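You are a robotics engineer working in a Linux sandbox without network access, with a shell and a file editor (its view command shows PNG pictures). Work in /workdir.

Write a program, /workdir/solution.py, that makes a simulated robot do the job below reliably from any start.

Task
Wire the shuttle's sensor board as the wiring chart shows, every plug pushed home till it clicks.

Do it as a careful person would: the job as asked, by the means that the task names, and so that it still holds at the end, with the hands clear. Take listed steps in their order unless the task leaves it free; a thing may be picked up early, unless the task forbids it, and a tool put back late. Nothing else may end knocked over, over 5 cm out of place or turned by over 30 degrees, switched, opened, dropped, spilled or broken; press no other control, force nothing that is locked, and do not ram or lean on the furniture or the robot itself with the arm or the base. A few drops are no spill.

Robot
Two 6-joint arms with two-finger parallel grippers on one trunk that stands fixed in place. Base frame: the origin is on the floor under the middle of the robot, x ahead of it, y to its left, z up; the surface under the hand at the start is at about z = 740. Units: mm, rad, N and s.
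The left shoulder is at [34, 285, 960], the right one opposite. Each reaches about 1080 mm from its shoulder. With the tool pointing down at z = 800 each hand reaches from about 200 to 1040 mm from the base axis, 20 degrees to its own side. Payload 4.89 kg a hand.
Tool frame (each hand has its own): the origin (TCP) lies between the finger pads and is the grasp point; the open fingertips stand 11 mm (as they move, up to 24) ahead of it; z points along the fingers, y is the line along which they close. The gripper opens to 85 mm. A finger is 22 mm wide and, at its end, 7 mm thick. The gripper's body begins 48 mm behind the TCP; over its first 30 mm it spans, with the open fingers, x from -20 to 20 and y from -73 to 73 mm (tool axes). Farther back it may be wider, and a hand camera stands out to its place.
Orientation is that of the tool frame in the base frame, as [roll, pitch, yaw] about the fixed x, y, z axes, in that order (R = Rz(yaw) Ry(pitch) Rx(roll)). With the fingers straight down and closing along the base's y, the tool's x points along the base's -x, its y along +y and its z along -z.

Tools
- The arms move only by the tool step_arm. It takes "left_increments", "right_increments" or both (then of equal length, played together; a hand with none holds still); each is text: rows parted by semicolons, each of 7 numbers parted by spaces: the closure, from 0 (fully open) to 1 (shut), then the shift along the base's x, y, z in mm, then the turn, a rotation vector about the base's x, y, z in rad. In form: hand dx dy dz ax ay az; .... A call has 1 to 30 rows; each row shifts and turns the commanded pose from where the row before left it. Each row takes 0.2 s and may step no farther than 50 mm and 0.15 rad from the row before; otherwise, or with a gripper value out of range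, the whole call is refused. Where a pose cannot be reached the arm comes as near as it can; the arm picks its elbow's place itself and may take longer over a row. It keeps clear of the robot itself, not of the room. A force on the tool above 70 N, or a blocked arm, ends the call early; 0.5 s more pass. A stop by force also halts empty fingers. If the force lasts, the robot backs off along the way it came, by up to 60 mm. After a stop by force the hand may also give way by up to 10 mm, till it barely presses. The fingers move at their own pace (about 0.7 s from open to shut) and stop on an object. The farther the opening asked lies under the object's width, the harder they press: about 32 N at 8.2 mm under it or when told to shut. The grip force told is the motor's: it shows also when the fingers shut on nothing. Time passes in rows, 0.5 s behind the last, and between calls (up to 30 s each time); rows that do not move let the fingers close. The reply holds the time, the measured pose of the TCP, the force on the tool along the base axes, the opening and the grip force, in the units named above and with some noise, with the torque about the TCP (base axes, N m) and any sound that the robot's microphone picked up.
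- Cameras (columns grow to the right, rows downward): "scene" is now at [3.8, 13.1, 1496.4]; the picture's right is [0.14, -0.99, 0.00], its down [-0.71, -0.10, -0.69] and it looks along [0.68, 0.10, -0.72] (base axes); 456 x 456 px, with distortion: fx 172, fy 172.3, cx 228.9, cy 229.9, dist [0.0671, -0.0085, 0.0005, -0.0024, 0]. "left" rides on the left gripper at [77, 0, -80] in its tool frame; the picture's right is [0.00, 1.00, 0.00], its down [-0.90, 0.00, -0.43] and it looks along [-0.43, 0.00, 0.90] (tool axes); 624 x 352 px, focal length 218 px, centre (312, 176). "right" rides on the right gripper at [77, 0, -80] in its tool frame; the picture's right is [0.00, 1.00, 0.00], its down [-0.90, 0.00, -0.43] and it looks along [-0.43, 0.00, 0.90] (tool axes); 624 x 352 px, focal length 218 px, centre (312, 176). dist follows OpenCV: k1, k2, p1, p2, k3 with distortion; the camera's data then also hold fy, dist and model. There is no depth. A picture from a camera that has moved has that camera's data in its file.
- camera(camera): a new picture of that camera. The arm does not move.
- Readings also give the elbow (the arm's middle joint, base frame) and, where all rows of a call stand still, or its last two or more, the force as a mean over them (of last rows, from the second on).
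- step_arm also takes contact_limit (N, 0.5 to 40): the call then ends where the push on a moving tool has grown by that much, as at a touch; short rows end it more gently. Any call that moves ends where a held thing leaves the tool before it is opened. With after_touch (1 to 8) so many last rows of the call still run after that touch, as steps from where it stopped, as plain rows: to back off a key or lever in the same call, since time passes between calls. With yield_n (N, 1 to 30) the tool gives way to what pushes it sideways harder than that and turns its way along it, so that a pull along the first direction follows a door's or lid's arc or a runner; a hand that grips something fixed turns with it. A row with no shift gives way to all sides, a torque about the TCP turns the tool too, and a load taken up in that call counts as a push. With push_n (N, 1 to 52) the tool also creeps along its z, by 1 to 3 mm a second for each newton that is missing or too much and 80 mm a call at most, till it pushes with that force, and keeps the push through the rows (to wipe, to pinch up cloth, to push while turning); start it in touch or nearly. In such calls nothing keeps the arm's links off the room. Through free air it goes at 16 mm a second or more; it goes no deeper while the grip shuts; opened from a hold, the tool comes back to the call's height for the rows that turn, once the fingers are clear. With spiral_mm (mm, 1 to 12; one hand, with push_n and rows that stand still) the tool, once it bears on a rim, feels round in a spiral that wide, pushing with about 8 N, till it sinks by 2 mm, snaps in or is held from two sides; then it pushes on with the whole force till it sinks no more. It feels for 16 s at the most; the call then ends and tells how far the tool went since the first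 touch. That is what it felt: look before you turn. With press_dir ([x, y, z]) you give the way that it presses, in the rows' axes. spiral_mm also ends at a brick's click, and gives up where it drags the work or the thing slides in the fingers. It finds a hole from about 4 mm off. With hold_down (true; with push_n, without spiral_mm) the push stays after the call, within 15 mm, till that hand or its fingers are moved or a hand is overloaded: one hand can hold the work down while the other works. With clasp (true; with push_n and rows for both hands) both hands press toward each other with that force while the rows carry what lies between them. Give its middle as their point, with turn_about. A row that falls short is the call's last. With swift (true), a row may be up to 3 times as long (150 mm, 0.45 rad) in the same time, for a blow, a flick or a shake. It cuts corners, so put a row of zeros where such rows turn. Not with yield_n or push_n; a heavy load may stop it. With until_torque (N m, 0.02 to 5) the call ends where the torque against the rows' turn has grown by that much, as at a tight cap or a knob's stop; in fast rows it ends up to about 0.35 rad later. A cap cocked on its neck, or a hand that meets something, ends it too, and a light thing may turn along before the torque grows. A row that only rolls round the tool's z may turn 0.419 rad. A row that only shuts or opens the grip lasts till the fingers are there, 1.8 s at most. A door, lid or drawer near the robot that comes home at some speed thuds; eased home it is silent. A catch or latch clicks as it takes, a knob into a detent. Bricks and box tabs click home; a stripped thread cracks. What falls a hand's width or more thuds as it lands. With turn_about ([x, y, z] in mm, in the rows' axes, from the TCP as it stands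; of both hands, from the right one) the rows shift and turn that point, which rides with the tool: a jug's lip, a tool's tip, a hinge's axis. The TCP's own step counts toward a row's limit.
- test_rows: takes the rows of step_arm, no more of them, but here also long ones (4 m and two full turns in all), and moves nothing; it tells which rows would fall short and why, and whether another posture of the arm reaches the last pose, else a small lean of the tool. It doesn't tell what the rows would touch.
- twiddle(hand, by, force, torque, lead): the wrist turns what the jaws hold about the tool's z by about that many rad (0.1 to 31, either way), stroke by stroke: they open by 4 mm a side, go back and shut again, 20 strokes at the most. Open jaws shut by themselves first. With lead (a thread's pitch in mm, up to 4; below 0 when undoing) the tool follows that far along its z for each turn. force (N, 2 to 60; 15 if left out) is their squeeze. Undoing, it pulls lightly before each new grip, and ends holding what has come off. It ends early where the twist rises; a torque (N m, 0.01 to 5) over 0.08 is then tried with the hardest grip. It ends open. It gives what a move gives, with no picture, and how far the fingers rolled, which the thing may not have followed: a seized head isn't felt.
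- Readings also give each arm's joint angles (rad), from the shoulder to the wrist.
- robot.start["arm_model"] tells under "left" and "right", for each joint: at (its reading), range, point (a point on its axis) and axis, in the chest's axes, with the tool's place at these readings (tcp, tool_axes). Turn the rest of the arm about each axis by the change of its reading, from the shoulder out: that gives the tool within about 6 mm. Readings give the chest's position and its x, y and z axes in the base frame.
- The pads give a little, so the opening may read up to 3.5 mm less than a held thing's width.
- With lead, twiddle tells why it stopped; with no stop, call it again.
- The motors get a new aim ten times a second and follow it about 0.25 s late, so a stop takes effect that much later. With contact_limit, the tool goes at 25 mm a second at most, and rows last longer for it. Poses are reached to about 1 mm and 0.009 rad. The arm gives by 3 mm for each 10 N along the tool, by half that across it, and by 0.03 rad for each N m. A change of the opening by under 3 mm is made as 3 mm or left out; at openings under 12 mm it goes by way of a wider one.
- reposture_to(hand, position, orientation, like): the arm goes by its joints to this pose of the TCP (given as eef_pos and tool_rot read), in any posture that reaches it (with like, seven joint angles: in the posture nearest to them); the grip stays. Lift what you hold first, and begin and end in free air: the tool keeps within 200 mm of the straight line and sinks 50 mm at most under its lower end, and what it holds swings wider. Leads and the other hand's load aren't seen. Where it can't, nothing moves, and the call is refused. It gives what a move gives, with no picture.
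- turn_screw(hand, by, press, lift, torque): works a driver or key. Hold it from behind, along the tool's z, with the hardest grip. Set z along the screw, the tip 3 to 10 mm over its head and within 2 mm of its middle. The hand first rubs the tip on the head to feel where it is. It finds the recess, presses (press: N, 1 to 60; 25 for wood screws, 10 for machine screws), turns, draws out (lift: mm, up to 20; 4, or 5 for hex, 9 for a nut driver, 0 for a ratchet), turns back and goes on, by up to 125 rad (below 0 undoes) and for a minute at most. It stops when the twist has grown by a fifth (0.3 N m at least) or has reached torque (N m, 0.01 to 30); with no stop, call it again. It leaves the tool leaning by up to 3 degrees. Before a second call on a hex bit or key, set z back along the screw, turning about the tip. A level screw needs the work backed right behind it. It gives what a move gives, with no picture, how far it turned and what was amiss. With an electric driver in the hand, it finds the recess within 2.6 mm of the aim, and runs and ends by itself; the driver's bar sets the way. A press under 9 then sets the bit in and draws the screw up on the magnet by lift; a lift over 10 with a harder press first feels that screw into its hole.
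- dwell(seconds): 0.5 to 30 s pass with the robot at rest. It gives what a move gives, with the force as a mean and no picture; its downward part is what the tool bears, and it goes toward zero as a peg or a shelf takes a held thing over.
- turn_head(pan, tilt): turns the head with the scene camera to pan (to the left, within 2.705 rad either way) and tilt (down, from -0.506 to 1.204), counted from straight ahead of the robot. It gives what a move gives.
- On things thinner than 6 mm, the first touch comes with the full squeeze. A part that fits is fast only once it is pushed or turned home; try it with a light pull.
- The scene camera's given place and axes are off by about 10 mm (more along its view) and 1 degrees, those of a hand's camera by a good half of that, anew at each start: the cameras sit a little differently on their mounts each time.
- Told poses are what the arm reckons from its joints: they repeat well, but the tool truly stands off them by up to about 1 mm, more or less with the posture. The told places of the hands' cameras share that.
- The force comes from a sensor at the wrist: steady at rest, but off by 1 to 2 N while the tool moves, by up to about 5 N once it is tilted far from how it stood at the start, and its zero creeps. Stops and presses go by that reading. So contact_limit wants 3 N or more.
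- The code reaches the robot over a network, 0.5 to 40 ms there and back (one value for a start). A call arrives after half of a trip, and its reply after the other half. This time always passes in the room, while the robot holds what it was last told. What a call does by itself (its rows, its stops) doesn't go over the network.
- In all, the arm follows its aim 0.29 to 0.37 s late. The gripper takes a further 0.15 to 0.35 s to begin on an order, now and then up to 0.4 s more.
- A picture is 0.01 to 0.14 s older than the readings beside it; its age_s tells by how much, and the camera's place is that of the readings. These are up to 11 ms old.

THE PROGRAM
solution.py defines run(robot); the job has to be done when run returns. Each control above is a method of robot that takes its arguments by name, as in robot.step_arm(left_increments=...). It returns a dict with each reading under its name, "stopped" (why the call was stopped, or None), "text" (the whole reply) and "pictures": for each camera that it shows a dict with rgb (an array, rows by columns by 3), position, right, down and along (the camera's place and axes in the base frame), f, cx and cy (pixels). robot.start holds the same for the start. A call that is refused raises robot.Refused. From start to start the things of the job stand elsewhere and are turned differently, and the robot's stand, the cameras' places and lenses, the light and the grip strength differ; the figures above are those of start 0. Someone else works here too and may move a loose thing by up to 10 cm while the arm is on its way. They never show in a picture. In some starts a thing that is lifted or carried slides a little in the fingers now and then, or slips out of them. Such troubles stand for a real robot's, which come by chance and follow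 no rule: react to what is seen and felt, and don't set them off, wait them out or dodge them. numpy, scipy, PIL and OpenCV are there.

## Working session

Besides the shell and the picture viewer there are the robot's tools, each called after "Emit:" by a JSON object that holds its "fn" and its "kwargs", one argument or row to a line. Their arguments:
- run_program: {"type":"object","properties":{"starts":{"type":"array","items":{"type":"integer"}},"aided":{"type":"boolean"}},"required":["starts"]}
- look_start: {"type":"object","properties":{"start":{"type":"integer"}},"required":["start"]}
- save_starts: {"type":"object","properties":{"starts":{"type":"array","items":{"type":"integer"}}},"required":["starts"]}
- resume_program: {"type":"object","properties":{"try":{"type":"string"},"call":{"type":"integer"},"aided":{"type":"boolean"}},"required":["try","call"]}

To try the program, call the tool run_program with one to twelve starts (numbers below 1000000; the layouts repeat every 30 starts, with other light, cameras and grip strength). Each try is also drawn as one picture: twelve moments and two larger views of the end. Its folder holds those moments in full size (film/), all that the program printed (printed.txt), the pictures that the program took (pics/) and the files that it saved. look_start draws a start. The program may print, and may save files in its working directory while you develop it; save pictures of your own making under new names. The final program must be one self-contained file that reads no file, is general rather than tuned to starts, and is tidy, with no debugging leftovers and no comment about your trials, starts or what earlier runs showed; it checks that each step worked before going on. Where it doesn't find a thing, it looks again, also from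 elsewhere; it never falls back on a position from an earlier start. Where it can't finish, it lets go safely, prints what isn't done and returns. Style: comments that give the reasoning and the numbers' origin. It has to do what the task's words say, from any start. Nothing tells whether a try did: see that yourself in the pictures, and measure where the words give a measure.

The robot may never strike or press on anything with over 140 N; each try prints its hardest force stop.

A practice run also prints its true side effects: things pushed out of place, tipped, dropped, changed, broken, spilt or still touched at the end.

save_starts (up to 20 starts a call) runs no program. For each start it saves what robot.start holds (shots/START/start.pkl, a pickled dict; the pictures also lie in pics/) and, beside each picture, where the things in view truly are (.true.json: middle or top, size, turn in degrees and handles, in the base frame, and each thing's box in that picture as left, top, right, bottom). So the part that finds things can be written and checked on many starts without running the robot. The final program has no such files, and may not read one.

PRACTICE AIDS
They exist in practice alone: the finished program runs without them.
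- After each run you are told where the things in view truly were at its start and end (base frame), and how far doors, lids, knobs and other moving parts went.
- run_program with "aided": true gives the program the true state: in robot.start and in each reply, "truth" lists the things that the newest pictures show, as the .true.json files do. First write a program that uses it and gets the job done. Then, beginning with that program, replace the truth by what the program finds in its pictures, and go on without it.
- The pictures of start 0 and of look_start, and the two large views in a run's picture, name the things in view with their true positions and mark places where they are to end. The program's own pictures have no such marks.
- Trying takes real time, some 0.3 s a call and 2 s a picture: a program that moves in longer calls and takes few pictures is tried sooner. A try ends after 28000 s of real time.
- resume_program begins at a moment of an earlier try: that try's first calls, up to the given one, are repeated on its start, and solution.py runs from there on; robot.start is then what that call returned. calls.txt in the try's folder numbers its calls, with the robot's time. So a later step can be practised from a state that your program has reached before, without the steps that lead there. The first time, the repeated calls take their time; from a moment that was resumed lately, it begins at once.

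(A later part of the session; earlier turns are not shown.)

View /workdir/view/a.png

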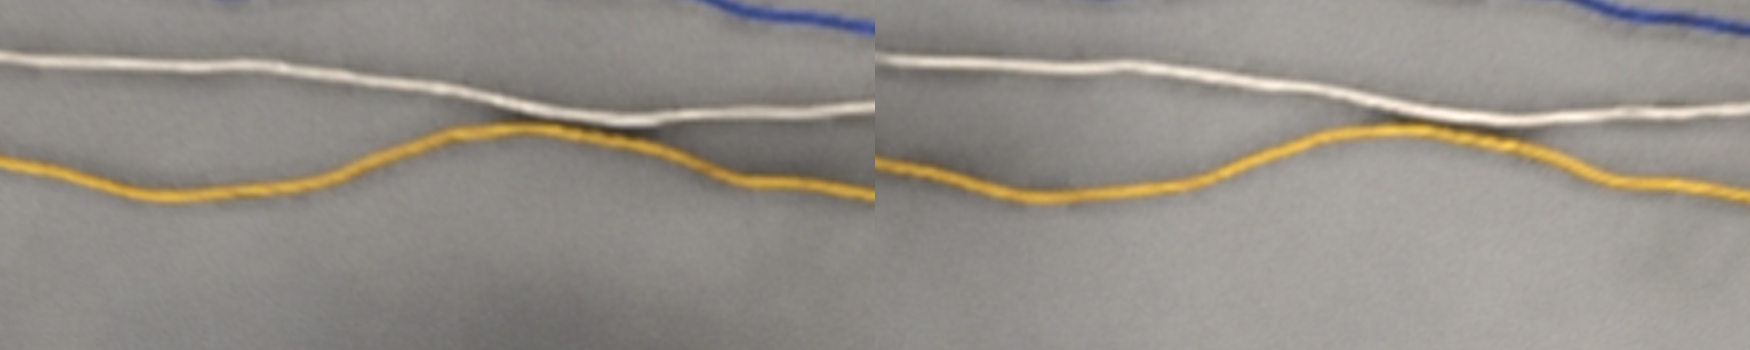

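```bash
cd /workdir && ls && wc -l src/*.py && cat src/60_job.py
```

```text
base.py
build.sh
core.py
dev.py
first_maps.pkl
lifts.py
log.txt
maps.py
mine.py
mine2.py
mine3.py
mine4.py
mine5.py
mont.py
old
pics
plan1.py
runs
shots
sim1.py
sol_backup.py
solution.py
src
src_v1
src_v2
src_v3
src_v4
src_v6
src_v7
src_v8
start0
summ.sh
t1.py
t2.py
t3.py
t4.py
t5.py
t6.py
t7.py
t8.py
t9.py
traces.pkl
track.py
util.py
view
x_198.py
x_chart.py
x_collect.py
x_dbg.py
x_relay.py
x_roll.py
x_stretch.py
x_survey.py
x_watch.py
  106 src/10_geom.py
  145 src/20_arm.py
  211 src/30_board.py
  256 src/40_table.py
  120 src/50_chart.py
  805 src/60_job.py
   58 src/dbg.py
 1701 total


# ---------------------------------------------------------------- handling the leads

GRIP_TILT = 0.2             # keeps the hand's body off the board while a plug goes in
KNUCKLES = (66.0, 20.0, 90.0)   # the hand's half width and half depth, and how far over the tips that is
UPRIGHT_FROM = 72.0         # the u from which the hand needn't lean away from the sensors
NEAR_HOLD = 80.0            # held this near its plug, a cord carries it; from farther it dangles and kinks
FAR_HOLD = 170.0            # as far from its plug as a cord is ever held for a lift
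HANDS_APART = 300.0         # leaves room for the two cameras, which stand out towards each other
PAST_MIDDLE = 140.0         # how far past the robot's middle an arm reaches, near the board
WRIST_TURN = 2.3            # how far the wrist safely turns either way
SEATED = PLUG_TIP - 12.5    # u of the middle of a plug's body when it is home
SIDEWAYS = 420.0            # how far to the side of its port a plugged lead reaches, less 15 mm of slack
SOCKET_OPENING = 26.0       # clears a seated plug by 5 mm, and its neighbours by 12
TIME_LIMIT = 3300.0         # s, some three times what the job takes
OVER_CORDS = 2 * CORD_RADIUS + 0.8  # the height at which the fingertips pass over a cord on the table


class Lead:
    """A row of the chart: the lead's colour and the v of its two sockets."""

    def __init__(self, colour, port, sensor):
        self.colour, self.port, self.sensor = colour, port, sensor
        self.side = 1 if sensor > port else -1
        self.lane = None        # where its left and right plug are to lie before it is plugged in
        self.lifted = False
        self.times_laid = 0     # in its lane
        self.kinked = False     # by a hold on its cord
        self.plugged = set()    # the v of the sockets that it is in
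        self.failures = []      # spots at which taking or sweeping it came to nothing
        self.crowded = []       # spots at which a cord was seen or felt right beside its plug

    def forget(self):
        self.failures, self.crowded = [], []


def among(spot, spots):
    return any(spot.distance(other) < 10 for other in spots)


def laid_out(u_left, u_right, v):
    """The left and the right plug of a straight lead with its middle at v."""
    slant = np.arcsin((u_left - u_right) / LEAD_LENGTH)
    half = LEAD_LENGTH / 2 * np.cos(slant)
    return [Spot(u_left, v + half, slant + np.pi / 2), Spot(u_right, v - half, slant - np.pi / 2)]


class Hold:
    """A way to take a plug or a cord.

    The fingertips reach depth mm past its axis, and the hand leans away from the board by lean.
    """

    def __init__(self, spot, radius, opening, depth, lean=0.0, tilt=0.0):
        self.spot, self.radius, self.opening = spot, radius, opening
        self.depth, self.lean, self.tilt = depth, lean, tilt
        self.on_plug = radius == PLUG_RADIUS
        self.firm = self.on_plug and depth > 2.9
        # A thing that points at the robot is held back to front.
        self.flip = np.pi * (abs(spot.yaw) > WRIST_TURN)

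    def fits(self, width):
        # The pads give, so the opening may read a little less than the thing's width.
        return 13.5 < width < 17.5 if self.on_plug else 0.8 < width < 6.5

    def at(self, spot, lean=0.0):
        """The same hold, with the thing at another spot."""
        moved = copy.copy(self)
        moved.spot, moved.lean = spot, lean
        return moved

    def clearance(self):
        """How far the open fingertips' lowest edge is over the table while the thing lies on it."""
        return (self.radius - self.depth - PAD_HALF_WIDTH * np.sin(self.tilt)
                - (self.opening / 2 + PAD_THICKNESS) * np.sin(self.lean))

    def pose(self, board, lift=0.0, back=0.0):
        """The hand's pose with the held thing lift mm over the table, drawn back along the fingers."""
        yaw = wrap(self.spot.yaw + self.flip)
        angles = board.yaw + yaw, self.tilt, -np.sign(yaw) * self.lean
        axis = board.point(self.spot.u, self.spot.v, TABLE_Z + self.radius + lift)
        return np.r_[axis - (finger_reach(16.0) - self.depth + back) * tool_axes(*angles)[:, 2], angles]


def set_openings(openings, rows=1):
    for arm, opening in openings.items():
        arm.opening = opening
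    play({arm: np.zeros((rows, 6)) for arm in openings})


def let_go(holds):
    """Opens the fingers and leaves them round the things for 2 s, in which these stop rolling."""
    if holds:
        set_openings({arm: hold.opening for arm, hold in holds.items()}, rows=10)
        move({arm: [arm.aim - np.r_[40 * arm.axes[:, 2], 0, 0, 0]] for arm in holds}, stride=15)


class Wiring:
    """The job.

    The cords are springy, a plug's shoulder hooks any cord that it is dragged across, and a nudged
    lead may roll off the table. So the leads are first lifted by both ends, topmost first, into lanes
    on their sensors' side. Then they are plugged in, the front lane first: the loop that a lead
    makes swings outward, where by then no loose lead is left.
    """

    def __init__(self, robot):
        self.arms = [Arm(robot, "left"), Arm(robot, "right")]
        self.board, self.edges, self.leads = None, None, []

    # ------------------------------------------------------------ looking

    def arm_for(self, *poses):
        """The arm that reaches all the poses best; the other one gets out of its way."""
        other, arm = sorted(self.arms, key=lambda arm: min(map(arm.reaches, poses)))
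        other.rest()
        return arm

    def views_from_above(self, vs):
        """From here each arm's camera sees from the sockets to the table's front edge."""
        if self.arms[0].reply["time"] > TIME_LIMIT:
            raise Unfinished("the leads will not come right")
        for arm in vs:
            arm.opening = FULL_OPENING
        hop({arm: self.board.pose(165, v, 970) for arm, v in vs.items()})
        return [arm.look() for arm in vs]

    def table_near(self, v):
        table = Table(self.board, self.views_from_above({self.arm_for(self.board.pose(165, v, 970)): v}), self.edges)
        dbg_table(table)
        return table

    def whole_table(self):
        """The table from four places, or from four more if a loose plug is not seen from those."""
        views = []
        for places in (((130, -480), (440, -170)), ((590, -20), (285, -325))):
            views += [view for vs in places for view in self.views_from_above(dict(zip(self.arms, vs)))]
            self.edges = self.edges or Table(self.board, views).edges()
            table = Table(self.board, views, self.edges)
            if all(len(table.plugs[lead.colour]) + len(lead.plugged) >= 2 for lead in self.leads):
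                break
        dbg_table(table)
        return table

    # ------------------------------------------------------------ where a lead can be taken

    def from_edge(self, spot):
        front, right, left = self.edges
        return min(front - spot.u, spot.v - right, left - spot.v)

    def lean_needed(self, spot, arms):
        """How far one of these hands must lean to reach the spot and keep 4 mm off the sensors, or None."""
        if self.from_edge(spot) <= 2:
            return None
        beside = max(spot.v - self.board.sensors[0], self.board.sensors[-1] - spot.v) > 125
        width, depth, height = KNUCKLES
        for lean in (0.0, 0.1, 0.15, 0.2, 0.25, 0.3, 0.35):
            bulge = (abs(np.sin(spot.yaw)) * (width * np.cos(lean) - height * np.sin(lean))
                     + abs(np.cos(spot.yaw)) * depth)
            # A finger must not come down on the base plate, nor the camera face the board.
            clear = (spot.u > max(bulge + 4, PLATE_EDGE + (7 if lean > 0.22 else 20))
                     and (spot.u > 110 or abs(spot.yaw) < WRIST_TURN))
            pose = Hold(spot, 0.0, 0.0, 0.0, lean).pose(self.board)
            if (beside or clear) and any(arm.reaches(pose) > 5 for arm in arms):
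                return lean
        return None

    def obstacles(self, table, lead, plug=None):
        """What lies higher than a cord, and the other leads' cords."""
        cords = table.other_cords(lead.colour)
        raised = np.zeros_like(cords)
        for v in (v for other in self.leads for v in other.plugged):
            raised |= np.hypot(table.U, table.V - v) < 125
        # A cord leaves its socket 50 mm up, where the hand is some 10 mm wider than at its tips.
        raised = cv2.dilate((raised & cords).astype(np.uint8), np.ones((21, 21), np.uint8)) > 0
        return table.other_plugs(plug) | raised, cords

    def plug_hold(self, table, lead, plug, arms, margin=2, tilt=0.0):
        """A firm hold if the plug lies flat and free, a shallow one over cords beside it, or None."""
        lean = self.lean_needed(plug, arms) if plug.score and not among(plug, lead.failures) else None
        if lean is None:
            return None
        high, cords = self.obstacles(table, lead, plug)
        opening = 22.0 if lean else 24.0
        size = PAD_HALF_WIDTH + margin, PAD_HALF_WIDTH + margin, opening / 2 + PAD_THICKNESS + margin
        if table.touches(high, plug, *size) or table.touches(cords, plug, 10, 10, 4):
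            return None
        # The fingertips' lowest edge stays a mm over the table, or over the cords.
        floor = 1.0
        if among(plug, lead.crowded) or table.touches(cords, plug, *size) or table.touches(cords, plug, 20, 28, 7):
            floor, tilt = OVER_CORDS, 0.0
        depth = Hold(plug, PLUG_RADIUS, opening, 0.0, lean, tilt).clearance() - floor
        return Hold(plug, PLUG_RADIUS, opening, depth, lean, tilt) if depth > 1.5 else None

    def cord_hold(self, table, lead, near, arms, within, margin=2):
        """A hold on the free stretch of cord that is nearest to a spot and points its way, or None."""
        high, cords = self.obstacles(table, lead)
        size = 12 + margin, 12 + margin, 15 + margin
        for spot in sorted(table.cord_spots(lead.colour), key=near.distance):
            if spot.distance(near) > within:
                break
            if np.cos(spot.yaw - near.yaw) < 0:
                spot = spot.turned(np.pi)
            # Where the cord rises to a socket, the fingers would miss it.
            lean = self.lean_needed(spot, arms)
            if (lean is None or among(spot, lead.failures) or table.touches(high, spot, *size)
                    or any(np.hypot(spot.u, spot.v - v) < 160 for v in lead.plugged)):
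                continue
            hold = Hold(spot, CORD_RADIUS, 16.0, 0.0, lean)
            # From a plug on the base plate it comes down through the air, over any other cord.
            if lean <= 0.3 and table.comes_off_plate(lead.colour, spot):
                hold.depth = hold.clearance() - OVER_CORDS
                return hold
            # On the table it is too thin for fingers that lean more than slightly.
            if lean <= 0.1 and not table.touches(cords, spot, *size):
                hold.depth = CORD_RADIUS - 0.6 - 10 * lean
                return hold
        return None

    def end_hold(self, table, lead, end, arms, within, margin=2):
        """A hold on an end of a lead, by its plug if that can be had."""
        return (self.plug_hold(table, lead, end, arms, margin)
                or self.cord_hold(table, lead, end, arms, within, margin))

    # ------------------------------------------------------------ single actions

    def check_hold(self, arm, lead, hold):
        """What a close look makes of a planned hold: the thing may have rolled or been moved."""
        table = Table(self.board, [arm.look()], self.edges)
        plugs = [plug for plug in table.plugs[lead.colour] if plug.distance(hold.spot) < 120]
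        if hold.on_plug and plugs:
            if not hold.firm and not hold.lean:
                # From close by, the fingers may hide the cord that was seen beside the plug.
                lead.crowded.append(hold.spot)
            found = (self.plug_hold(table, lead, plugs[0], [arm], 0, hold.tilt)
                     or self.cord_hold(table, lead, plugs[0], [arm], 100))
        else:
            found = self.cord_hold(table, lead, hold.spot, [arm], 60, 0)
        dbg('take', lead.colour, hold, '->', found)
        if not found or abs(wrap(found.spot.yaw - hold.spot.yaw)) > 0.7:
            return None
        found.flip = hold.flip
        return found

    def descend(self, holds):
        """Lowers the open fingers round the things; the arms that met something on the way."""
        for arm, hold in holds.items():
            arm.opening = hold.opening
        move({arm: [hold.pose(self.board, back=22)] for arm, hold in holds.items()})
        for arm in holds:
            arm.trim()
        poses = {arm: hold.pose(self.board) for arm, hold in holds.items()}
        if stopped := move({arm: [pose] for arm, pose in poses.items()}, stride=4, contact_limit=5):
            dbg('touched', stopped[:40], [arm.position - pose[:3] for arm, pose in poses.items()])
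            # A touch within the last mm is the table's.
            if blocked := [arm for arm, pose in poses.items() if arm.position[2] > pose[2] + 1.2]:
                return [arm for arm in blocked if f"{arm.name} hand" in stopped] or blocked
            move({arm: [hold.pose(self.board, back=0.8)] for arm, hold in holds.items()})
        return []

    def take(self, plans, firm=False):
        """Grips each arm's lead by its planned hold, all at once; the holds as made, or None.

        A lead's free end often rolls when the other end is gripped or let go, so a hand that has
        got hold keeps it while the other tries again.
        """
        plans, held = dict(plans), {}
        for _ in range(5):
            for arm, (_, hold) in plans.items():
                arm.opening = hold.opening
            hop({arm: hold.pose(self.board, back=80) for arm, (_, hold) in plans.items()})
            found = {arm: self.check_hold(arm, *plan) for arm, plan in plans.items()}
            if refused := [arm for arm, hold in found.items() if not hold or (firm and not hold.firm)]:
                for arm in refused:
                    lead, hold = plans[arm]
                    (lead.crowded if found[arm] and found[arm].on_plug else lead.failures).append(hold.spot)
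                break
            # Only what lies right under the hand is seen well enough, and is known to lie still.
< truncated lines 344-616 >
...          cost += np.interp(np.hypot(line[0] - plug.u, line[1] - plug.v).min(0), [24, 42], [60, 0])
                a, b = other.lane
                within = (line[1] < a.v + 50) & (line[1] > b.v - 50)
                in_way = (within & (np.abs(line[0] - np.interp(line[1], [b.v, a.v], [b.u, a.u])) < 42)).any(0)
                cost += in_way * (100 if other is waiting[0] else 12 if other.side == waiting[0].side else 3)
        best = None, np.inf
        for k in np.argsort(cost):
            goals = laid_out(*u[:, k], v[:, k].mean())
            leans = [self.lean_needed(goal, [arm]) for arm, goal in zip(self.arms, goals)]
            if None not in leans and cost[k] + 60 * max(leans) < best[1]:
                best = goals, cost[k] + 60 * max(leans)
            if cost[k] > best[1]:
                break
        return best

    def plan_lift(self, table, lead, waiting, within):
        """The cost of lifting a lead within so many mm of both ends, the arms' plans and its goals, or None."""
        holds = [self.end_hold(table, lead, end, [arm], within) for arm, end in zip(self.arms, table.ends(lead.colour))]
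        if not all(holds) or holds[0].spot.distance(holds[1].spot) < HANDS_APART:
            return None
        goals, cost = self.spare_lane(table, lead, waiting) if self.blockers(table, lead) else (lead.lane, -30)
        if not goals:
            return None
        cost += sum(20 * (not hold.on_plug) + 20 * (not hold.firm) for hold in holds)
        for hold, goal in zip(holds, goals):
            # Turned the long way round, an end would put a loop in its cord.
            if abs(hold.spot.yaw - goal.yaw) > np.pi:
                hold.flip = np.pi
        return cost, {arm: (lead, hold) for arm, hold in zip(self.arms, holds)}, goals

    def lift(self, lead, way, plans, goals):
        """Lifts a lead by both ends and lays it straight between the goals."""
        if not (holds := self.take(plans)):
            return
        lead.lifted = True
        lead.times_laid += goals is lead.lane
        lead.forget()
        # How much of the lead hangs beyond each hand. Along a cord that is less sure, so 10 mm are
        # added, and the hands never stretch it.
        at = [2.0 * np.hypot(way[0] - holds[arm].spot.u, way[1] - holds[arm].spot.v).argmin() for arm in self.arms]
        beyond = np.array([at[0], 2.0 * way.shape[1] - at[1]]) * [not holds[arm].on_plug for arm in self.arms]
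        if beyond.any():
            beyond *= max(LEAD_LENGTH - (at[1] - at[0]) + 10, 0) / beyond.sum()
        goals = {arm: Spot(*goal.at(-back), goal.yaw) for arm, goal, back in zip(self.arms, goals, beyond)}
        # A kinked lead springs off to one side when it is let go. Drawn 20 mm longer than it lies,
        # it is pulled with some 7 N, which takes the kink out.
        stretch = 10.0 * (lead.kinked and not beyond.any())
        lead.kinked &= not stretch
        # The sagging middle and a dangling plug have to pass over the other leads. The stiff cord holds
        # that plug some 45 mm out; the hands move to above it, so that it neither drags nor curls under.
        self.carry(holds, goals, max(80, beyond.max() + 40), np.maximum(beyond - 45, 0) @ [1, -1], stretch)

    def lift_off(self, table, plans):
        """Moves a plug off a lead on which it rests near the front edge; False if neither plug does.

        The grip alone can set that lead rolling, so the other hand holds it and draws it straight.
        """
        for k, (arm, helper) in enumerate((self.arms, self.arms[::-1])):
            lead, hold = plans[arm]
            for under in self.leads:
                if (under is not lead and hold.on_plug and hold.spot.u > self.edges[0] - 110
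                        and table.rests_on(hold.spot, under.colour)
                        and (guard := self.end_hold(table, under, table.ends(under.colour)[1 - k], [helper], FAR_HOLD))
                        and guard.spot.distance(hold.spot) > HANDS_APART):
                    dbg('lift off', lead.colour, under.colour)
                    if holds := self.take({arm: (lead, hold), helper: (under, guard)}):
                        self.carry(holds, {arm: Spot(*self.free_spot(table, lead, hold.spot), arm.side * np.pi / 2),
                                           helper: Spot(guard.spot.u - 10, guard.spot.v + 50 * helper.side, guard.spot.yaw)}, 25)
                    return True
        return False

    def pull_apart(self, table, pair):
        """Draws two leads that are wound round each other off to opposite sides."""
        front, right, left = self.edges
        options = []
        for leads in (pair, pair[::-1]):
            ends = [table.ends(lead.colour)[k] for k, lead in enumerate(leads)]
            holds = [self.end_hold(table, lead, end, [arm], FAR_HOLD) for arm, lead, end in zip(self.arms, leads, ends)]
            if all(holds):
                # The farther they already stand out on those sides, the less has to slide through.
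                options.append((ends[0].v - ends[1].v, leads, ends, holds))
        if not options:
            return self.loosen(table, pair[0], min(table.ends(pair[0].colour), key=lambda end: end.u))
        _, leads, ends, holds = max(options, key=lambda option: option[0])
        dbg('pull apart', [lead.colour for lead in leads])
        if not (holds := self.take(dict(zip(self.arms, zip(leads, holds))))):
            return
        others = [table.cords[lead.colour] for lead in self.leads if lead not in leads]
        room = ndimage.distance_transform_edt(~np.any(others, axis=0))
        goals = {}
        for arm, end, v in zip(self.arms, ends, (left - 60, right + 60)):
            u = max(np.arange(UPRIGHT_FROM + 10, front - 70, 5), key=lambda u: np.minimum(
                table.read(room, np.linspace(end.u, u), np.linspace(end.v, v)), 30).mean() - 0.02 * abs(u - end.u))
            goals[arm] = Spot(u, v - arm.side * holds[arm].spot.distance(end), arm.side * np.pi / 2)
        self.carry(holds, goals, 25)

    def worse_end(self, table, lead):
        """The end of a lead that is about to fall off the table, or else the one that is harder to take."""
        ends = table.ends(lead.colour)
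        holds = [self.end_hold(table, lead, end, [arm], FAR_HOLD) for arm, end in zip(self.arms, ends)]
        left, right = ((self.from_edge(end) < 25, end.distance(hold.spot) if hold else np.inf)
                       for end, hold in zip(ends, holds))
        return ends[int(right > left)]

    def crossings(self, table, ways):
        """The pairs (upper, lower) of leads that cross; both ways round for two that cannot be lifted apart."""
        pairs = {}
        for upper, lower in itertools.permutations(ways, 2):
            way = ways[lower]
            # A plain crossing covers 2 to 8 points of the lower one's way; wound leads run on together.
            if (covered := table.covered(lower.colour, upper.colour, way)) > 1.0:
                # An end that is pinned down within 130 mm swings when it is freed, which it must not at the edge.
                pinned = any(self.from_edge(end) < 60 and table.covered(lower.colour, upper.colour, near) > 1.0
                             for end, near in zip(table.ends(lower.colour), (way[:, :65], way[:, -65:])))
                pairs[upper, lower] = covered
                if covered > 9 or pinned:
                    pairs.setdefault((lower, upper), covered)
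                    dbg('bound', upper.colour, lower.colour, 'pinned' * pinned)
        return pairs

    def improve(self, table, ways, waiting):
        """Makes the next move towards the lanes; ways holds the trace of each lead."""
        covers = self.crossings(table, ways)
        uppers = [upper for upper, _ in covers]
        free = [lead for lead in ways if all(lead is not lower for _, lower in covers)]
        falling = [lead for lead in free if min(map(self.from_edge, table.ends(lead.colour))) < 25]
        # A lead that lies near the front edge from the start goes first if there is a fair place for it:
        # one that is laid down beside it could roll against it.
        exposed = [lead for lead in free if not lead.lifted and ways[lead][0, [0, -1]].max() > self.edges[0] - 80 and not any(
            table.rests_on(plug, lead.colour) for other in ways if other is not lead for plug in table.plugs[other.colour])]
        due = uppers or self.blockers(table, waiting[0]) + [lead for lead in waiting if not self.blockers(table, lead)]
        movers = falling or [lead for lead in free if lead in due]
        # The end of a lead that crosses another must not be dragged free, so there a far hold has to do.
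        plans = {lead: plan for lead in movers + exposed * (not falling)
                 if (plan := self.plan_lift(table, lead, waiting, FAR_HOLD if lead in uppers + falling else NEAR_HOLD))}
        costs = ({lead: plan[0] for lead, plan in plans.items() if lead in exposed and plan[0] < 70}
                 or {lead: plan[0] for lead, plan in plans.items() if lead in movers})
        dbg('covers', {a.colour[0] + b.colour[0]: round(float(x), 1) for (a, b), x in covers.items()},
            'movers', {lead.colour + '!' * (lead in exposed) + '!!' * (lead in falling): round(float(plans[lead][0])) if lead in plans else None for lead in movers + exposed})
        if costs:
            lead = min(costs, key=costs.get)
            _, holds, goals = plans[lead]
            if not self.lift_off(table, holds):
                self.lift(lead, ways[lead], holds, goals)
        elif movers:
            lead = min(movers, key=lambda lead: len(lead.failures))
            self.loosen(table, lead, self.worse_end(table, lead))
        else:
            self.pull_apart(table, max(covers, key=lambda pair: min(covers[pair], covers.get(pair[::-1], 0))))

    def lay_out(self):
        """Undoes all crossings, then brings the leads to their lanes, the last to be plugged in first."""
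        table = self.whole_table()
        self.plan_lanes()
        for _ in range(6 * len(self.leads)):
            ways = {lead: table.trace(lead.colour) for lead in self.leads if table.cords[lead.colour].any()}
            waiting = [lead for lead in reversed(ways) if not self.in_lane(table, lead)]
            if not waiting:
                return
            self.improve(table, ways, waiting)
            table = self.whole_table()

    # ------------------------------------------------------------ plugging in

    def loose_end(self, table, lead):
        """The end of a lead that is next to be plugged in: its plug, or where its cord is last seen."""
        if lead.plugged:
            return table.free_end(lead.colour, Spot(PLATE_EDGE, *lead.plugged, 0.0))
        return table.ends(lead.colour)[lead.side > 0]

    def connect_both(self, lead):
        """Plugs in a lead with a hand on each plug, if both can be had and each arm reaches its socket.

        That is the safer way: a free plug rolls like a wheel while the other one is turned to its socket.
        """
        table = Table(self.board, self.views_from_above({arm: end.v for arm, end in zip(self.arms, lead.lane)}), self.edges)
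        dbg_table(table)
        sockets = dict(zip(self.arms, sorted((lead.port, lead.sensor), reverse=True)))
        plans = {}
        for arm, plug in zip(self.arms, table.plugs[lead.colour]):
            # More tilt lets an arm reach some 20 mm farther, at the cost of a shallower grip.
            for tilt in (GRIP_TILT, GRIP_TILT + 0.1):
                hold = self.plug_hold(table, lead, plug, [arm], tilt=tilt)
                if (hold and hold.firm and not hold.flip and arm.reaches(hold.pose(self.board)) > 8
                        and arm.reaches(self.before_socket(hold, SEATED, sockets[arm])) > 14):
                    plans.setdefault(arm, (lead, hold))
        dbg('both', lead.colour, len(plans), [hold.tilt for _, hold in plans.values()])
        if len(plans) == 2 and (holds := self.take(plans, firm=True)):
            self.plug_in(lead, holds, sockets)

    def connect(self, lead, v):
        """Brings the plug for the socket at v to where one hand can take it, and plugs it in."""
        for _ in range(12):
            if v in lead.plugged:
                return
            expected = lead.port + SIDEWAYS * lead.side if v == lead.sensor else lead.lane[lead.side > 0].v
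            table = self.table_near(expected)
            plugs = [plug for plug in table.plugs[lead.colour] if abs(plug.v - expected) < 200]
            if not plugs:
                table = self.whole_table()
                if not table.cords[lead.colour].any():
                    return
            end = plugs[0] if plugs else self.loose_end(table, lead)
            hold = self.plug_hold(table, lead, end, self.arms, tilt=GRIP_TILT)
            dbg('connect', lead.colour, round(v), end, hold)
            if not hold or not hold.firm or hold.flip:
                self.loosen(table, lead, end)
                continue
            arm = self.arm_for(hold.pose(self.board), self.before_socket(hold, SEATED, v))
            if holds := self.take({arm: (lead, hold)}, firm=True):
                self.plug_in(lead, holds, {arm: v})

    def work(self):
        self.board, views = survey_board(self.arms)
        self.leads = [Lead(*row) for row in read_chart(self.arms, self.board, views)]
        self.lay_out()
        for _ in range(3):
            for lead in self.leads:
                if not lead.plugged:
                    self.connect_both(lead)
                self.connect(lead, lead.port)
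                self.connect(lead, lead.sensor)
            # A brush against a cord can unlatch its plug, so each one is tried once more at the end.
            for v, lead in sorted(((v, lead) for lead in self.leads for v in lead.plugged), key=lambda pair: pair[0]):
                if not self.press_home(v):
                    lead.plugged.remove(v)
            if all(len(lead.plugged) == 2 for lead in self.leads):
                break

    def clear_hands(self):
        """Sets down whatever is still held, and takes the hands away."""
        for arm in self.arms:
            arm.aim_as_measured()
            if not arm.opening:
                self.set_down({arm: Hold(Spot(0.0, 0.0, 0.0), PLUG_RADIUS, SOCKET_OPENING, 0.0)})
            arm.rest()

    def report(self):
        undone = [f"the {lead.colour} lead is not in its {what}" for lead in self.leads
                  for what, v in (("port", lead.port), ("sensor", lead.sensor)) if v not in lead.plugged]
        if not self.leads:
            undone = ["no lead is plugged in"]
        print("Not done: " + "; ".join(undone) + "." if undone else "Done: all plugs are home.")


def run(robot):
    job = Wiring(robot)
    try:
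        job.work()
    except (Unfinished, robot.Refused) as reason:
        print("Stopped:", reason)
    finally:
        job.report()
        job.clear_hands()
```

```bash
cd /workdir && cat summ.sh && ./summ.sh 036 | cut -c1-900
```

```text
#!/bin/bash
# summ.sh RUN : short summary of each try in a run
for d in runs/$1_start*; do echo -n "== ${d#*_start} lifts $(grep -c 'carried' $d/log.txt): "; grep -E '^# v[0-9]+ (lift off|connect|loosen|sweep|GRIP|LOST|SPIRAL|HEARD|pull|haul|FINAL|press.*(CLICK|False))' $d/log.txt | sed -E 's/^# v[0-9]+ //; s/connect (.)[a-z]* -?[0-9]+ \((-?[0-9]+),(-?[0-9]+)[^)]*\).*/\1\2/; s/loosen (.)[a-z]* .*/L\1/; s/(SPIRAL) .*/\1/; s/pull apart.*/PA/; s/GRIP FAILED.*/GF/; s/haul in.*/HAUL/' | tr '\n' ' '; echo; done
== 113 lifts 30: PA Ly PA GF Lw PA GF Lw PA PA PA PA Lw HEARD 642.3 thud, thud, thud Lw Lw Lw Lw Lw Lw Lw Lw Lw Lw Lw Lw Lw Lw Lw Lw y52 Ly y95 SPIRAL y259 g43 Lg sweep (49,166,0.00) g43 Lg g43 Lg sweep (49,166,0.00) g43 Lg g43 Lg sweep (48,165,0.00) g43 Lg g43 Lg sweep (49,165,0.00) g43 Lg g43 Lg sweep (48,165,0.00) g44 Lg g44 Lg sweep (48,165,0.00) g43 Lg g25 LOST fell short [15.6] g43 Lg g43 Lg g43 Lg g43 Lg g49 Lg g73 w176 Lw w307 Lw w194 Lw w232 Lw w252 w306 Lw HAUL w307 Lw HAUL w307 Lw HAUL w222 SPIRAL g70 SPIRAL FINAL 0 {} 
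== 65 lifts 13: PA lift off white blue y175 y138 b90 b10 r94 r31 Lr r86 FINAL 0 {} 
== 66 lifts 10: PA PA HEARD 657.4 thud, thud b97 b2 r96 r175 FINAL 0 {} 
== 76 lifts 9: w146 w140 r96 r307 Lr HAUL r148 SPIRAL LOST None [16.0] r148 SPIRAL LOST None [15.6] r148 SPIRAL LOST None [15.6] r149 SPIRAL LOST None [15.6] r150 SPIRAL LOST None [15.6] r150 SPIRAL LOST None [15.6] r153 SPIRAL LOST None [15.6] r154 SPIRAL LOST None [16.0] r154 SPIRAL LOST None [15.6] r154 SPIRAL LOST None [16.0] r155 SPIRAL LOST None [16.0] r154 SPIRAL LOST None [15.6] r153 SPIRAL LOST None [16.0] r154 SPIRAL LOST None [16.0] r154 SPIRAL LOST None [15.6] r154 SPIRAL LOST None [15.6] r154 SPIRAL LOST None [15.6] r153 SPIRAL LOST None [15.6] r155 SPIRAL LOST None [16.0] r245 FINAL 0 {} 
== 77 lifts 11: PA y171 y87 Ly y118 b97 SPIRAL b4 Lb b75 SPIRAL w139 w128 SPIRAL FINAL 0 {} 
== 79 lifts 14: lift off yellow blue Ly sweep (57,276,0.00) Ly GF Lw sweep (40,110,0.00) Lw sweep (43,70,0.00) y175 y244 y307 Ly HAUL y104 Ly y143 b165 b80 FINAL 0 {} 
== 81 lifts 9: y175 y190 b92 b110 FINAL 0 {} 
== 84 lifts 10: PA y147 y148 b96 b217 GF b219 b219 Lb b211 SPIRAL LOST None [15.6] b212 SPIRAL r98 r149 FINAL 0 {} 
== 85 lifts 10: GF y174 y127 b90 b131 SPIRAL r96 r29 Lr r82 FINAL 0 {} 
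== 86 lifts 13: PA Lg y175 y139 b94 b2 Lb b89 SPIRAL FINAL 0 {} 
== 87 lifts 24: PA Lr r67 Lr r136 r307 Lr HAUL r303 Lr HAUL r114 Lr r106 r106 Lr r110 Lr r148 Lr r155 Lr r154 Lr r128 SPIRAL FINAL 0 {} 
== 88 lifts 10: SPIRAL LOST None [15.5] g207 r92 r109 FINAL 0 {} 
```

```bash
cd /workdir && sed -n 255,545p src/60_job.py
```

```text
            dbg('touched', stopped[:40], [arm.position - pose[:3] for arm, pose in poses.items()])
            # A touch within the last mm is the table's.
            if blocked := [arm for arm, pose in poses.items() if arm.position[2] > pose[2] + 1.2]:
                return [arm for arm in blocked if f"{arm.name} hand" in stopped] or blocked
            move({arm: [hold.pose(self.board, back=0.8)] for arm, hold in holds.items()})
        return []

    def take(self, plans, firm=False):
        """Grips each arm's lead by its planned hold, all at once; the holds as made, or None.

        A lead's free end often rolls when the other end is gripped or let go, so a hand that has
        got hold keeps it while the other tries again.
        """
        plans, held = dict(plans), {}
        for _ in range(5):
            for arm, (_, hold) in plans.items():
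                arm.opening = hold.opening
            hop({arm: hold.pose(self.board, back=80) for arm, (_, hold) in plans.items()})
            found = {arm: self.check_hold(arm, *plan) for arm, plan in plans.items()}
            if refused := [arm for arm, hold in found.items() if not hold or (firm and not hold.firm)]:
                for arm in refused:
                    lead, hold = plans[arm]
                    (lead.crowded if found[arm] and found[arm].on_plug else lead.failures).append(hold.spot)
                break
            # Only what lies right under the hand is seen well enough, and is known to lie still.
            moved = any(hold.spot.distance(plans[arm][1].spot) > 12 for arm, hold in found.items())
            plans = {arm: (plans[arm][0], hold) for arm, hold in found.items()}
            if moved:
                continue
            if not (failed := self.descend(found)):
                set_openings(dict.fromkeys(found, 0.0))
                failed = [arm for arm, hold in found.items() if not hold.fits(arm.width)]
                held.update({arm: hold for arm, hold in found.items() if arm not in failed})
            for arm, hold in found.items():
                plans[arm][0].kinked |= arm in held and not hold.on_plug
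            if not failed:
                return held
            dbg('GRIP FAILED', [(arm.opening, arm.width) for arm in failed])
            # The next try is a shallower one, or one farther along the cord.
            for lead, hold in map(plans.get, failed):
                (lead.crowded if hold.firm and not among(hold.spot, lead.crowded) else lead.failures).append(hold.spot)
            plans = {arm: plan for arm, plan in plans.items() if arm not in held}
            let_go({arm: found[arm] for arm in plans})
        else:
            for lead, hold in plans.values():
                lead.failures.append(hold.spot)
        let_go(held)
        return None

    def carry(self, holds, goals, lift, sway=0.0, stretch=0.0):
        """Lifts what the arms hold and sets it down at their goals, or where the pull on it grows.

        The hands go sway mm to the left as they rise, and back as they come down. Before that, each
        draws its end out by stretch for a moment.
        """
        there = {arm: hold.at(goals[arm], self.lean_needed(goals[arm], [arm]) or 0.0) for arm, hold in holds.items()}
        aside = np.r_[sway * self.board.left, 0, 0, 0]
        stopped = move({arm: [hold.pose(self.board, lift) + aside, there[arm].pose(self.board, lift) + aside]
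                        for arm, hold in holds.items()}, stride=10, contact_limit=8)
        dbg('carried', list(goals.values()), sway or '', stopped, [arm.width for arm in holds])
        if stretch and not stopped:
            move({arm: [arm.aim + np.r_[stretch * heading(self.board.yaw + goals[arm].yaw), 0, 0, 0]] * 3 + [arm.aim]
                  for arm in holds}, stride=2)
            dbg('stretched')
        self.set_down(there, -aside)

    def set_down(self, holds, aside=0.0):
        """Lowers what the arms hold till it or the fingertips all but touch the table, and lets go."""
        move({arm: [np.r_[arm.aim[:2], hold.pose(self.board, max(0.5, 1.0 - hold.clearance()))[2], arm.aim[3:]] + aside]
              for arm, hold in holds.items()}, stride=5, contact_limit=5)
        let_go(holds)

    def sweep(self, spot):
        """Pushes what lies at the spot away from the board with the sides of the fingers.

        Closing along the board, the hand is slim enough to get right in front of the sensors.
        """
        dbg('sweep', spot)

        def pose(u, height):
            fingers = Hold(Spot(u, spot.v, 0.0), 0.0, 12.0, -PAD_HALF_WIDTH * np.sin(0.25), tilt=0.25)
            return fingers.pose(self.board, height)

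        # The fingers come down behind it, but no nearer than 7 mm to the sockets' faces.
        start, off_plate = max(spot.u - 28, 18.0), PLATE_EDGE + PAD_HALF_WIDTH + 3
        height = PLATE_HEIGHT + 1.5 if start < off_plate else 1.5
        arm = self.arm_for(pose(start, height))
        arm.opening = 12.0
        hop({arm: pose(start, 26.0)})
        arm.trim()
        if not arm.move(pose(start, height), stride=4, contact_limit=5):
            past = max(start, off_plate)
            arm.move(pose(past, height), pose(past + 8, 1.5), pose(max(past + 20, UPRIGHT_FROM), 1.5),
                     stride=2, contact_limit=10)
        arm.shift(40 * UP, stride=15)

    def free_spot(self, table, lead, end):
        """A clear place near an end of a lead where it could lie instead."""
        front, right, left = self.edges
        room = ndimage.distance_transform_edt(table.seen & ~np.logical_or(*self.obstacles(table, lead, end)))
        wants = [(table.U > UPRIGHT_FROM + 20) & (table.U < front - 70) & (table.V > right + 60) & (table.V < left - 60)]
        wants += [np.hypot(table.U, table.V - v) < LEAD_LENGTH - 50 for v in lead.plugged]
        if not lead.plugged:
            side = np.sign(end.v - max(table.ends(lead.colour), key=end.distance).v)
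            wants.append(side * (table.V + self.board.origin[1]) > -PAST_MIDDLE)
        # The hand must not cross a cord on its way down from a socket.
        wants += [(table.V - v) * (end.v - v) > 0 for other in self.leads if other is not lead for v in other.plugged]
        merit = np.minimum(room, 45) - 0.15 * np.abs(np.hypot(table.U - end.u, table.V - end.v) - 40)
        # Where not all of that can be had, the first want counts most.
        cell = np.unravel_index((merit + 1000 * (np.sum(wants, axis=0) + 9 * wants[0])).argmax(), room.shape)
        return table.U[cell], table.V[cell]

    def shift_end(self, lead, hold, goal):
        arm = self.arm_for(hold.pose(self.board), hold.at(goal).pose(self.board))
        if held := self.take({arm: (lead, hold)}):
            self.carry(held, {arm: goal}, 25)

    def haul_in(self, lead, hold):
        """Brings back the free half of a lead that hangs from its socket over the front edge.

        The edge is at about the lead's middle. Raised 180 mm and drawn in, that place stays within
        the cord's reach from the socket, and the plug comes up over the edge.
        """
        dbg('haul in', lead.colour, hold)
        anchor, = lead.plugged
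        side = lead.side if abs(hold.spot.yaw) > WRIST_TURN else np.sign(hold.spot.yaw)
        high, goal = (Spot(120, anchor + side * v, side * np.pi / 2) for v in (160, 110))
        arm = self.arm_for(hold.pose(self.board), hold.at(goal).pose(self.board))
        if held := self.take({arm: (lead, hold)}):
            hold = held[arm]
            arm.move(hold.at(Spot(*hold.spot.at(-30), hold.spot.yaw)).pose(self.board, 30),
                     hold.at(high).pose(self.board, 180), stride=8, contact_limit=8)
            # Coming down, the hand draws back from the plug, or the cord would curl over it.
            self.carry({arm: hold.at(goal)}, {arm: goal}, 20)

    def loosen(self, table, lead, end):
        """Moves an end of a lead that cannot be taken properly where it lies."""
        dbg('loosen', lead.colour, end)
        front, right, left = self.edges
        if hold := self.end_hold(table, lead, end, self.arms, 110 if lead.plugged else FAR_HOLD):
            if lead.plugged and not end.score and end.u > front - 15:
                return self.haul_in(lead, hold)
            u, v = self.free_spot(table, lead, end)
            yaw = np.clip(hold.spot.yaw, -1.7, 1.7) if hold.on_plug else hold.spot.yaw
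            return self.shift_end(lead, hold, Spot(hold.spot.u + u - end.u, hold.spot.v + v - end.v, yaw))
        high, _ = self.obstacles(table, lead, end)
        for spot in (Spot(*end.at(along), 0.0) for along in (-3, -45, -90)):
            if 20 < spot.u < UPRIGHT_FROM and not (among(spot, lead.failures) or table.touches(high, spot, 0, 40, 15)):
                lead.failures.append(spot)
                return self.sweep(spot)
        # The end follows a pull along the cord: from the other end, unless that is plugged in.
        far = end if lead.plugged else max(table.ends(lead.colour), key=end.distance)
        if not (hold := self.end_hold(table, lead, far, self.arms, LEAD_LENGTH)):
            return lead.forget()
        # Where the table has no room left for a pull, the cord is stiff enough for a push.
        room = min(far.v - right, left - far.v) - 50
        u, v = hold.spot.at(min(room, 90) if room > 30 and not lead.plugged else -70)
        self.shift_end(lead, hold, Spot(np.clip(u, UPRIGHT_FROM + 20, front - 80), v, hold.spot.yaw))

    def before_socket(self, hold, u, v, lift=0.0):
        """The hand's pose with the held plug u mm before the socket at v, and lift mm higher than that."""
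        return hold.at(Spot(u, v, 0.0)).pose(self.board, self.board.origin[2] - TABLE_Z - PLUG_RADIUS + lift)

    def push(self, arm, hold, v):
        """Pushes the held plug into its socket; whether it came up against something.

        The catch takes some 14 N; the arm's give lets the force grow gently beyond the seat.
        """
        arm.clicks = 0
        stopped = arm.move(self.before_socket(hold, SEATED - 11, v), stride=1.5, contact_limit=20)
        dbg('pushed', round(v), arm.clicks, arm.position - self.before_socket(hold, SEATED, v)[:3], arm.force, bool(stopped))
        return bool(stopped) or arm.force @ self.board.inward < -10

    def leave_socket(self, arm):
        set_openings({arm: SOCKET_OPENING})
        arm.shift(50 * UP - 10 * self.board.inward, stride=15)

    def seat(self, arm, hold, v):
        """Pushes the held plug from right before its socket till it clicks, feeling for the hole if need be."""
        ready = arm.aim
        arm.trim()
        dbg_held(arm, self.board, v)
        self.push(arm, hold, v)
        if not arm.clicks and hold.fits(arm.width):
            arm.move(ready, stride=5)
            arm.wait(3, push_n=28, spiral_mm=6, press_dir=self.board.inward.tolist())
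            arm.aim_as_measured()
            dbg('SPIRAL', v, arm.clicks, arm.position - ready[:3], arm.force)
        if not arm.clicks:
            arm.shift(-30 * self.board.inward, stride=10)
        return arm.clicks > 0

    def plug_in(self, lead, holds, sockets):
        """Plugs in the held plugs, the port's first. sockets tells the v for each arm.

        A plug that has to wait is carried along just over the table, so that the cord stays slack.
        """
        arm, *others = sorted(holds, key=lambda arm: sockets[arm] != lead.port)
        hold, v = holds[arm], sockets[arm]
        # It travels 30 mm higher than the sockets, so that it passes over the cords that leave them.
        ways = {arm: [hold.pose(self.board, SOCKET_HEIGHT + 22), self.before_socket(hold, 95, v, 30),
                      self.before_socket(hold, PLUG_TIP + 20, v), self.before_socket(hold, PLUG_TIP + 4, v)]}
        waiting = {other: holds[other].at(Spot(lead.lane[lead.side > 0].u, v + SIDEWAYS * lead.side, lead.side * np.pi / 2))
                   for other in others}
        for other, there in waiting.items():
            ways[other] = [holds[other].pose(self.board, 4) - np.r_[10 * lead.side * self.board.left, 0, 0, 0],
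                           *[there.pose(self.board, 4)] * 3]
        if (stopped := move(ways, stride=15)) or not self.seat(arm, hold, v):
            dbg('LOST', stopped, [arm.width for arm in holds])
            if not stopped:
                # Laid back where it was taken, it can be seen and gripped afresh.
                move({arm: way[1::-1] for arm, way in ways.items()}, stride=15, contact_limit=8)
            return self.set_down(holds)
        lead.plugged.add(v)
        lead.forget()
        self.leave_socket(arm)
        if waiting:
            arm.rest()
            self.plug_in(lead, waiting, sockets)

    def press_home(self, v):
        """Grips the plug in the socket at v again and pushes it; whether there is one and it is home."""
        hold = Hold(Spot(SEATED, v, 0.0), PLUG_RADIUS, SOCKET_OPENING, 6.0, tilt=GRIP_TILT)
        arm = self.arm_for(self.before_socket(hold, SEATED, v))
        # A plug that stands far out takes more than one stroke.
        for _ in range(3):
            arm.opening = hold.opening
            hop({arm: self.before_socket(hold, SEATED + 2, v, 25)})
            arm.trim()
            if not arm.move(self.before_socket(hold, SEATED + 2, v), stride=4, contact_limit=5):
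                set_openings({arm: 0.0})
            there = hold.fits(arm.width)
            home = there and (self.push(arm, hold, v) or arm.clicks > 0)
            dbg('press', round(v), there, home, arm.width, 'CLICK' * arm.clicks)
            self.leave_socket(arm)
            if home or not there:
                break
        return home

    # ------------------------------------------------------------ laying the leads out

    def plan_lanes(self):
        """Puts the leads in the order in which they are plugged in, and gives each its lane.

        A plug that travels over a cord under which its own cord passes would tangle with it. So the
        inner sensors come first, and each inner plug waits on its own side of its port.
        """
        _, right, left = self.edges
        room = {1: left, -1: -right}
        self.leads.sort(key=lambda lead: (room[lead.side], abs(lead.sensor)))
        for k, lead in enumerate(self.leads):
            group = [other for other in self.leads if other.side == lead.side]
            # From just where the hand needn't lean to 100 mm off the front edge.
            behind = len(group) - 1 - group.index(lead)
            u = UPRIGHT_FROM + 23 + behind * min(80, (self.edges[0] - 98 - 95) / max(len(group) - 1, 1))
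            vs = lead.side * np.arange(max(lead.side * lead.port - 20, 20), room[lead.side] - LEAD_LENGTH - 60, 5)
            # The inner plug must stay clear of the cords that will by then leave their sockets.
            taken = np.array([np.inf] + [v for other in self.leads[:k] for v in (other.port, other.sensor)])
            v = max(vs, key=lambda v: min(np.abs(taken - v).min(), 60) - 0.1 * abs(v))
            # The outer plug lies beyond the board's end, so it can keep farther from the front edge.
            lead.lane = laid_out(*[u - 30, u][::lead.side], v + lead.side * LEAD_LENGTH / 2)
        dbg('lanes', {lead.colour: lead.lane for lead in self.leads})

    @staticmethod
    def in_lane(table, lead):
        """Whether a lead lies in its lane, or has shown that it will not stay there."""
        plugs = table.plugs[lead.colour]
        return len(plugs) == 2 and (lead.times_laid >= 3 or not lead.kinked and all(
            abs(plug.u - goal.u) < 30 and abs(plug.v - goal.v) < 15 for plug, goal in zip(plugs, lead.lane)))

    def blockers(self, table, lead):
        """The leads that lie in this one's lane, or where the fingers come down at its ends."""
        return [other for other in self.leads if other is not lead
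                and (table.touches(table.cords[other.colour], lead.lane[0], LEAD_LENGTH + PLUG_TIP, PLUG_TIP, 15)
                     or any(table.touches(table.cords[other.colour], end, 15, 15, 24) for end in lead.lane))]

    def spare_lane(self, table, lead, waiting):
        """Where a lead can lie for now, out of the way of the first one waiting, and how poor that place is."""
        front, right, left = self.edges
        us = np.arange(UPRIGHT_FROM + 3, front - 40, 6)
        us_left, us_right, vs = (x.ravel() for x in np.meshgrid(us, us, np.arange(right + 60, left - 60 - LEAD_LENGTH, 20)))
        near = np.abs(us_left - us_right) < 110
        u, v = np.array([us_left, us_right])[:, near], vs[near]
        v = np.array([v + np.sqrt(LEAD_LENGTH ** 2 - (u[0] - u[1]) ** 2), v])
        part = np.linspace(-0.06, 1.06, 57)[:, None]
        line = u[0] + part * (u[1] - u[0]), v[0] + part * (v[1] - v[0])
        taken = table.other_cords(lead.colour) | table.outlines(
            [plug for other in self.leads if other is not lead for plug in table.plugs[other.colour]])
        room = table.read(ndimage.distance_transform_edt(~taken), *line)
        # Lying on another lead would trap it; the fingers want 22 mm at the plugs; the edge is a danger.
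        cost = (np.interp(room.min(0), [3, 15, 30, 50], [150, 40, 10, 0])
```

```bash
cd /workdir && for r in 024 026 027 036; do echo "#### $r"; for d in runs/${r}_start*; do echo -n "${d#*_start}: "; grep -E '^# v[0-9]+ both' $d/log.txt | sed -E 's/^# v[0-9]+ both (.)[a-z]* ([0-9]).*/\1\2/' | tr '\n' ' '; echo; done; done
```

```text
#### 024
30: 
31: 
36: 
38: 
40: 
41: 
48: 
49: 
52: 
57: 
58: 
59: 
#### 026
108: 
32: 
33: 
34: 
35: 
37: 
39: 
42: 
44: 
45: 
78: 
82: 
#### 027
112: y1 b1 g2 w2 r2 
138: y1 b2 g2 w2 r2 
43: y1 b2 g2 w2 r2 
46: y2 b2 g2 w1 r0 r0 r0 
47: y1 b2 g2 w2 r0 r0 r0 
50: y1 b2 g2 w2 r2 
51: y1 b1 g2 w2 r2 
53: y0 b2 g2 w1 r1 y0 y0 
54: y1 b2 g2 w2 r2 
55: y1 b2 g2 w2 r2 
56: y0 b0 g2 w0 r2 y0 b0 w0 y0 b0 w0 
74: y1 b2 g2 w2 r2 
#### 036
113: y1 b0 g0 w0 r2 b0 b0 
65: y1 b1 g2 w2 r1 
66: y0 b1 g2 w2 r1 y0 y0 
76: y2 b2 g2 w1 r1 
77: y1 b1 g2 w1 r2 
79: y1 b1 g2 w2 r2 
81: y1 b1 g2 w2 r2 
84: y1 b1 g2 w2 r1 
85: y1 b1 g2 w2 r1 
86: y1 b1 g2 w2 r2 
87: y2 b2 g2 w2 r0 
88: y2 b2 g2 w2 r1 
```

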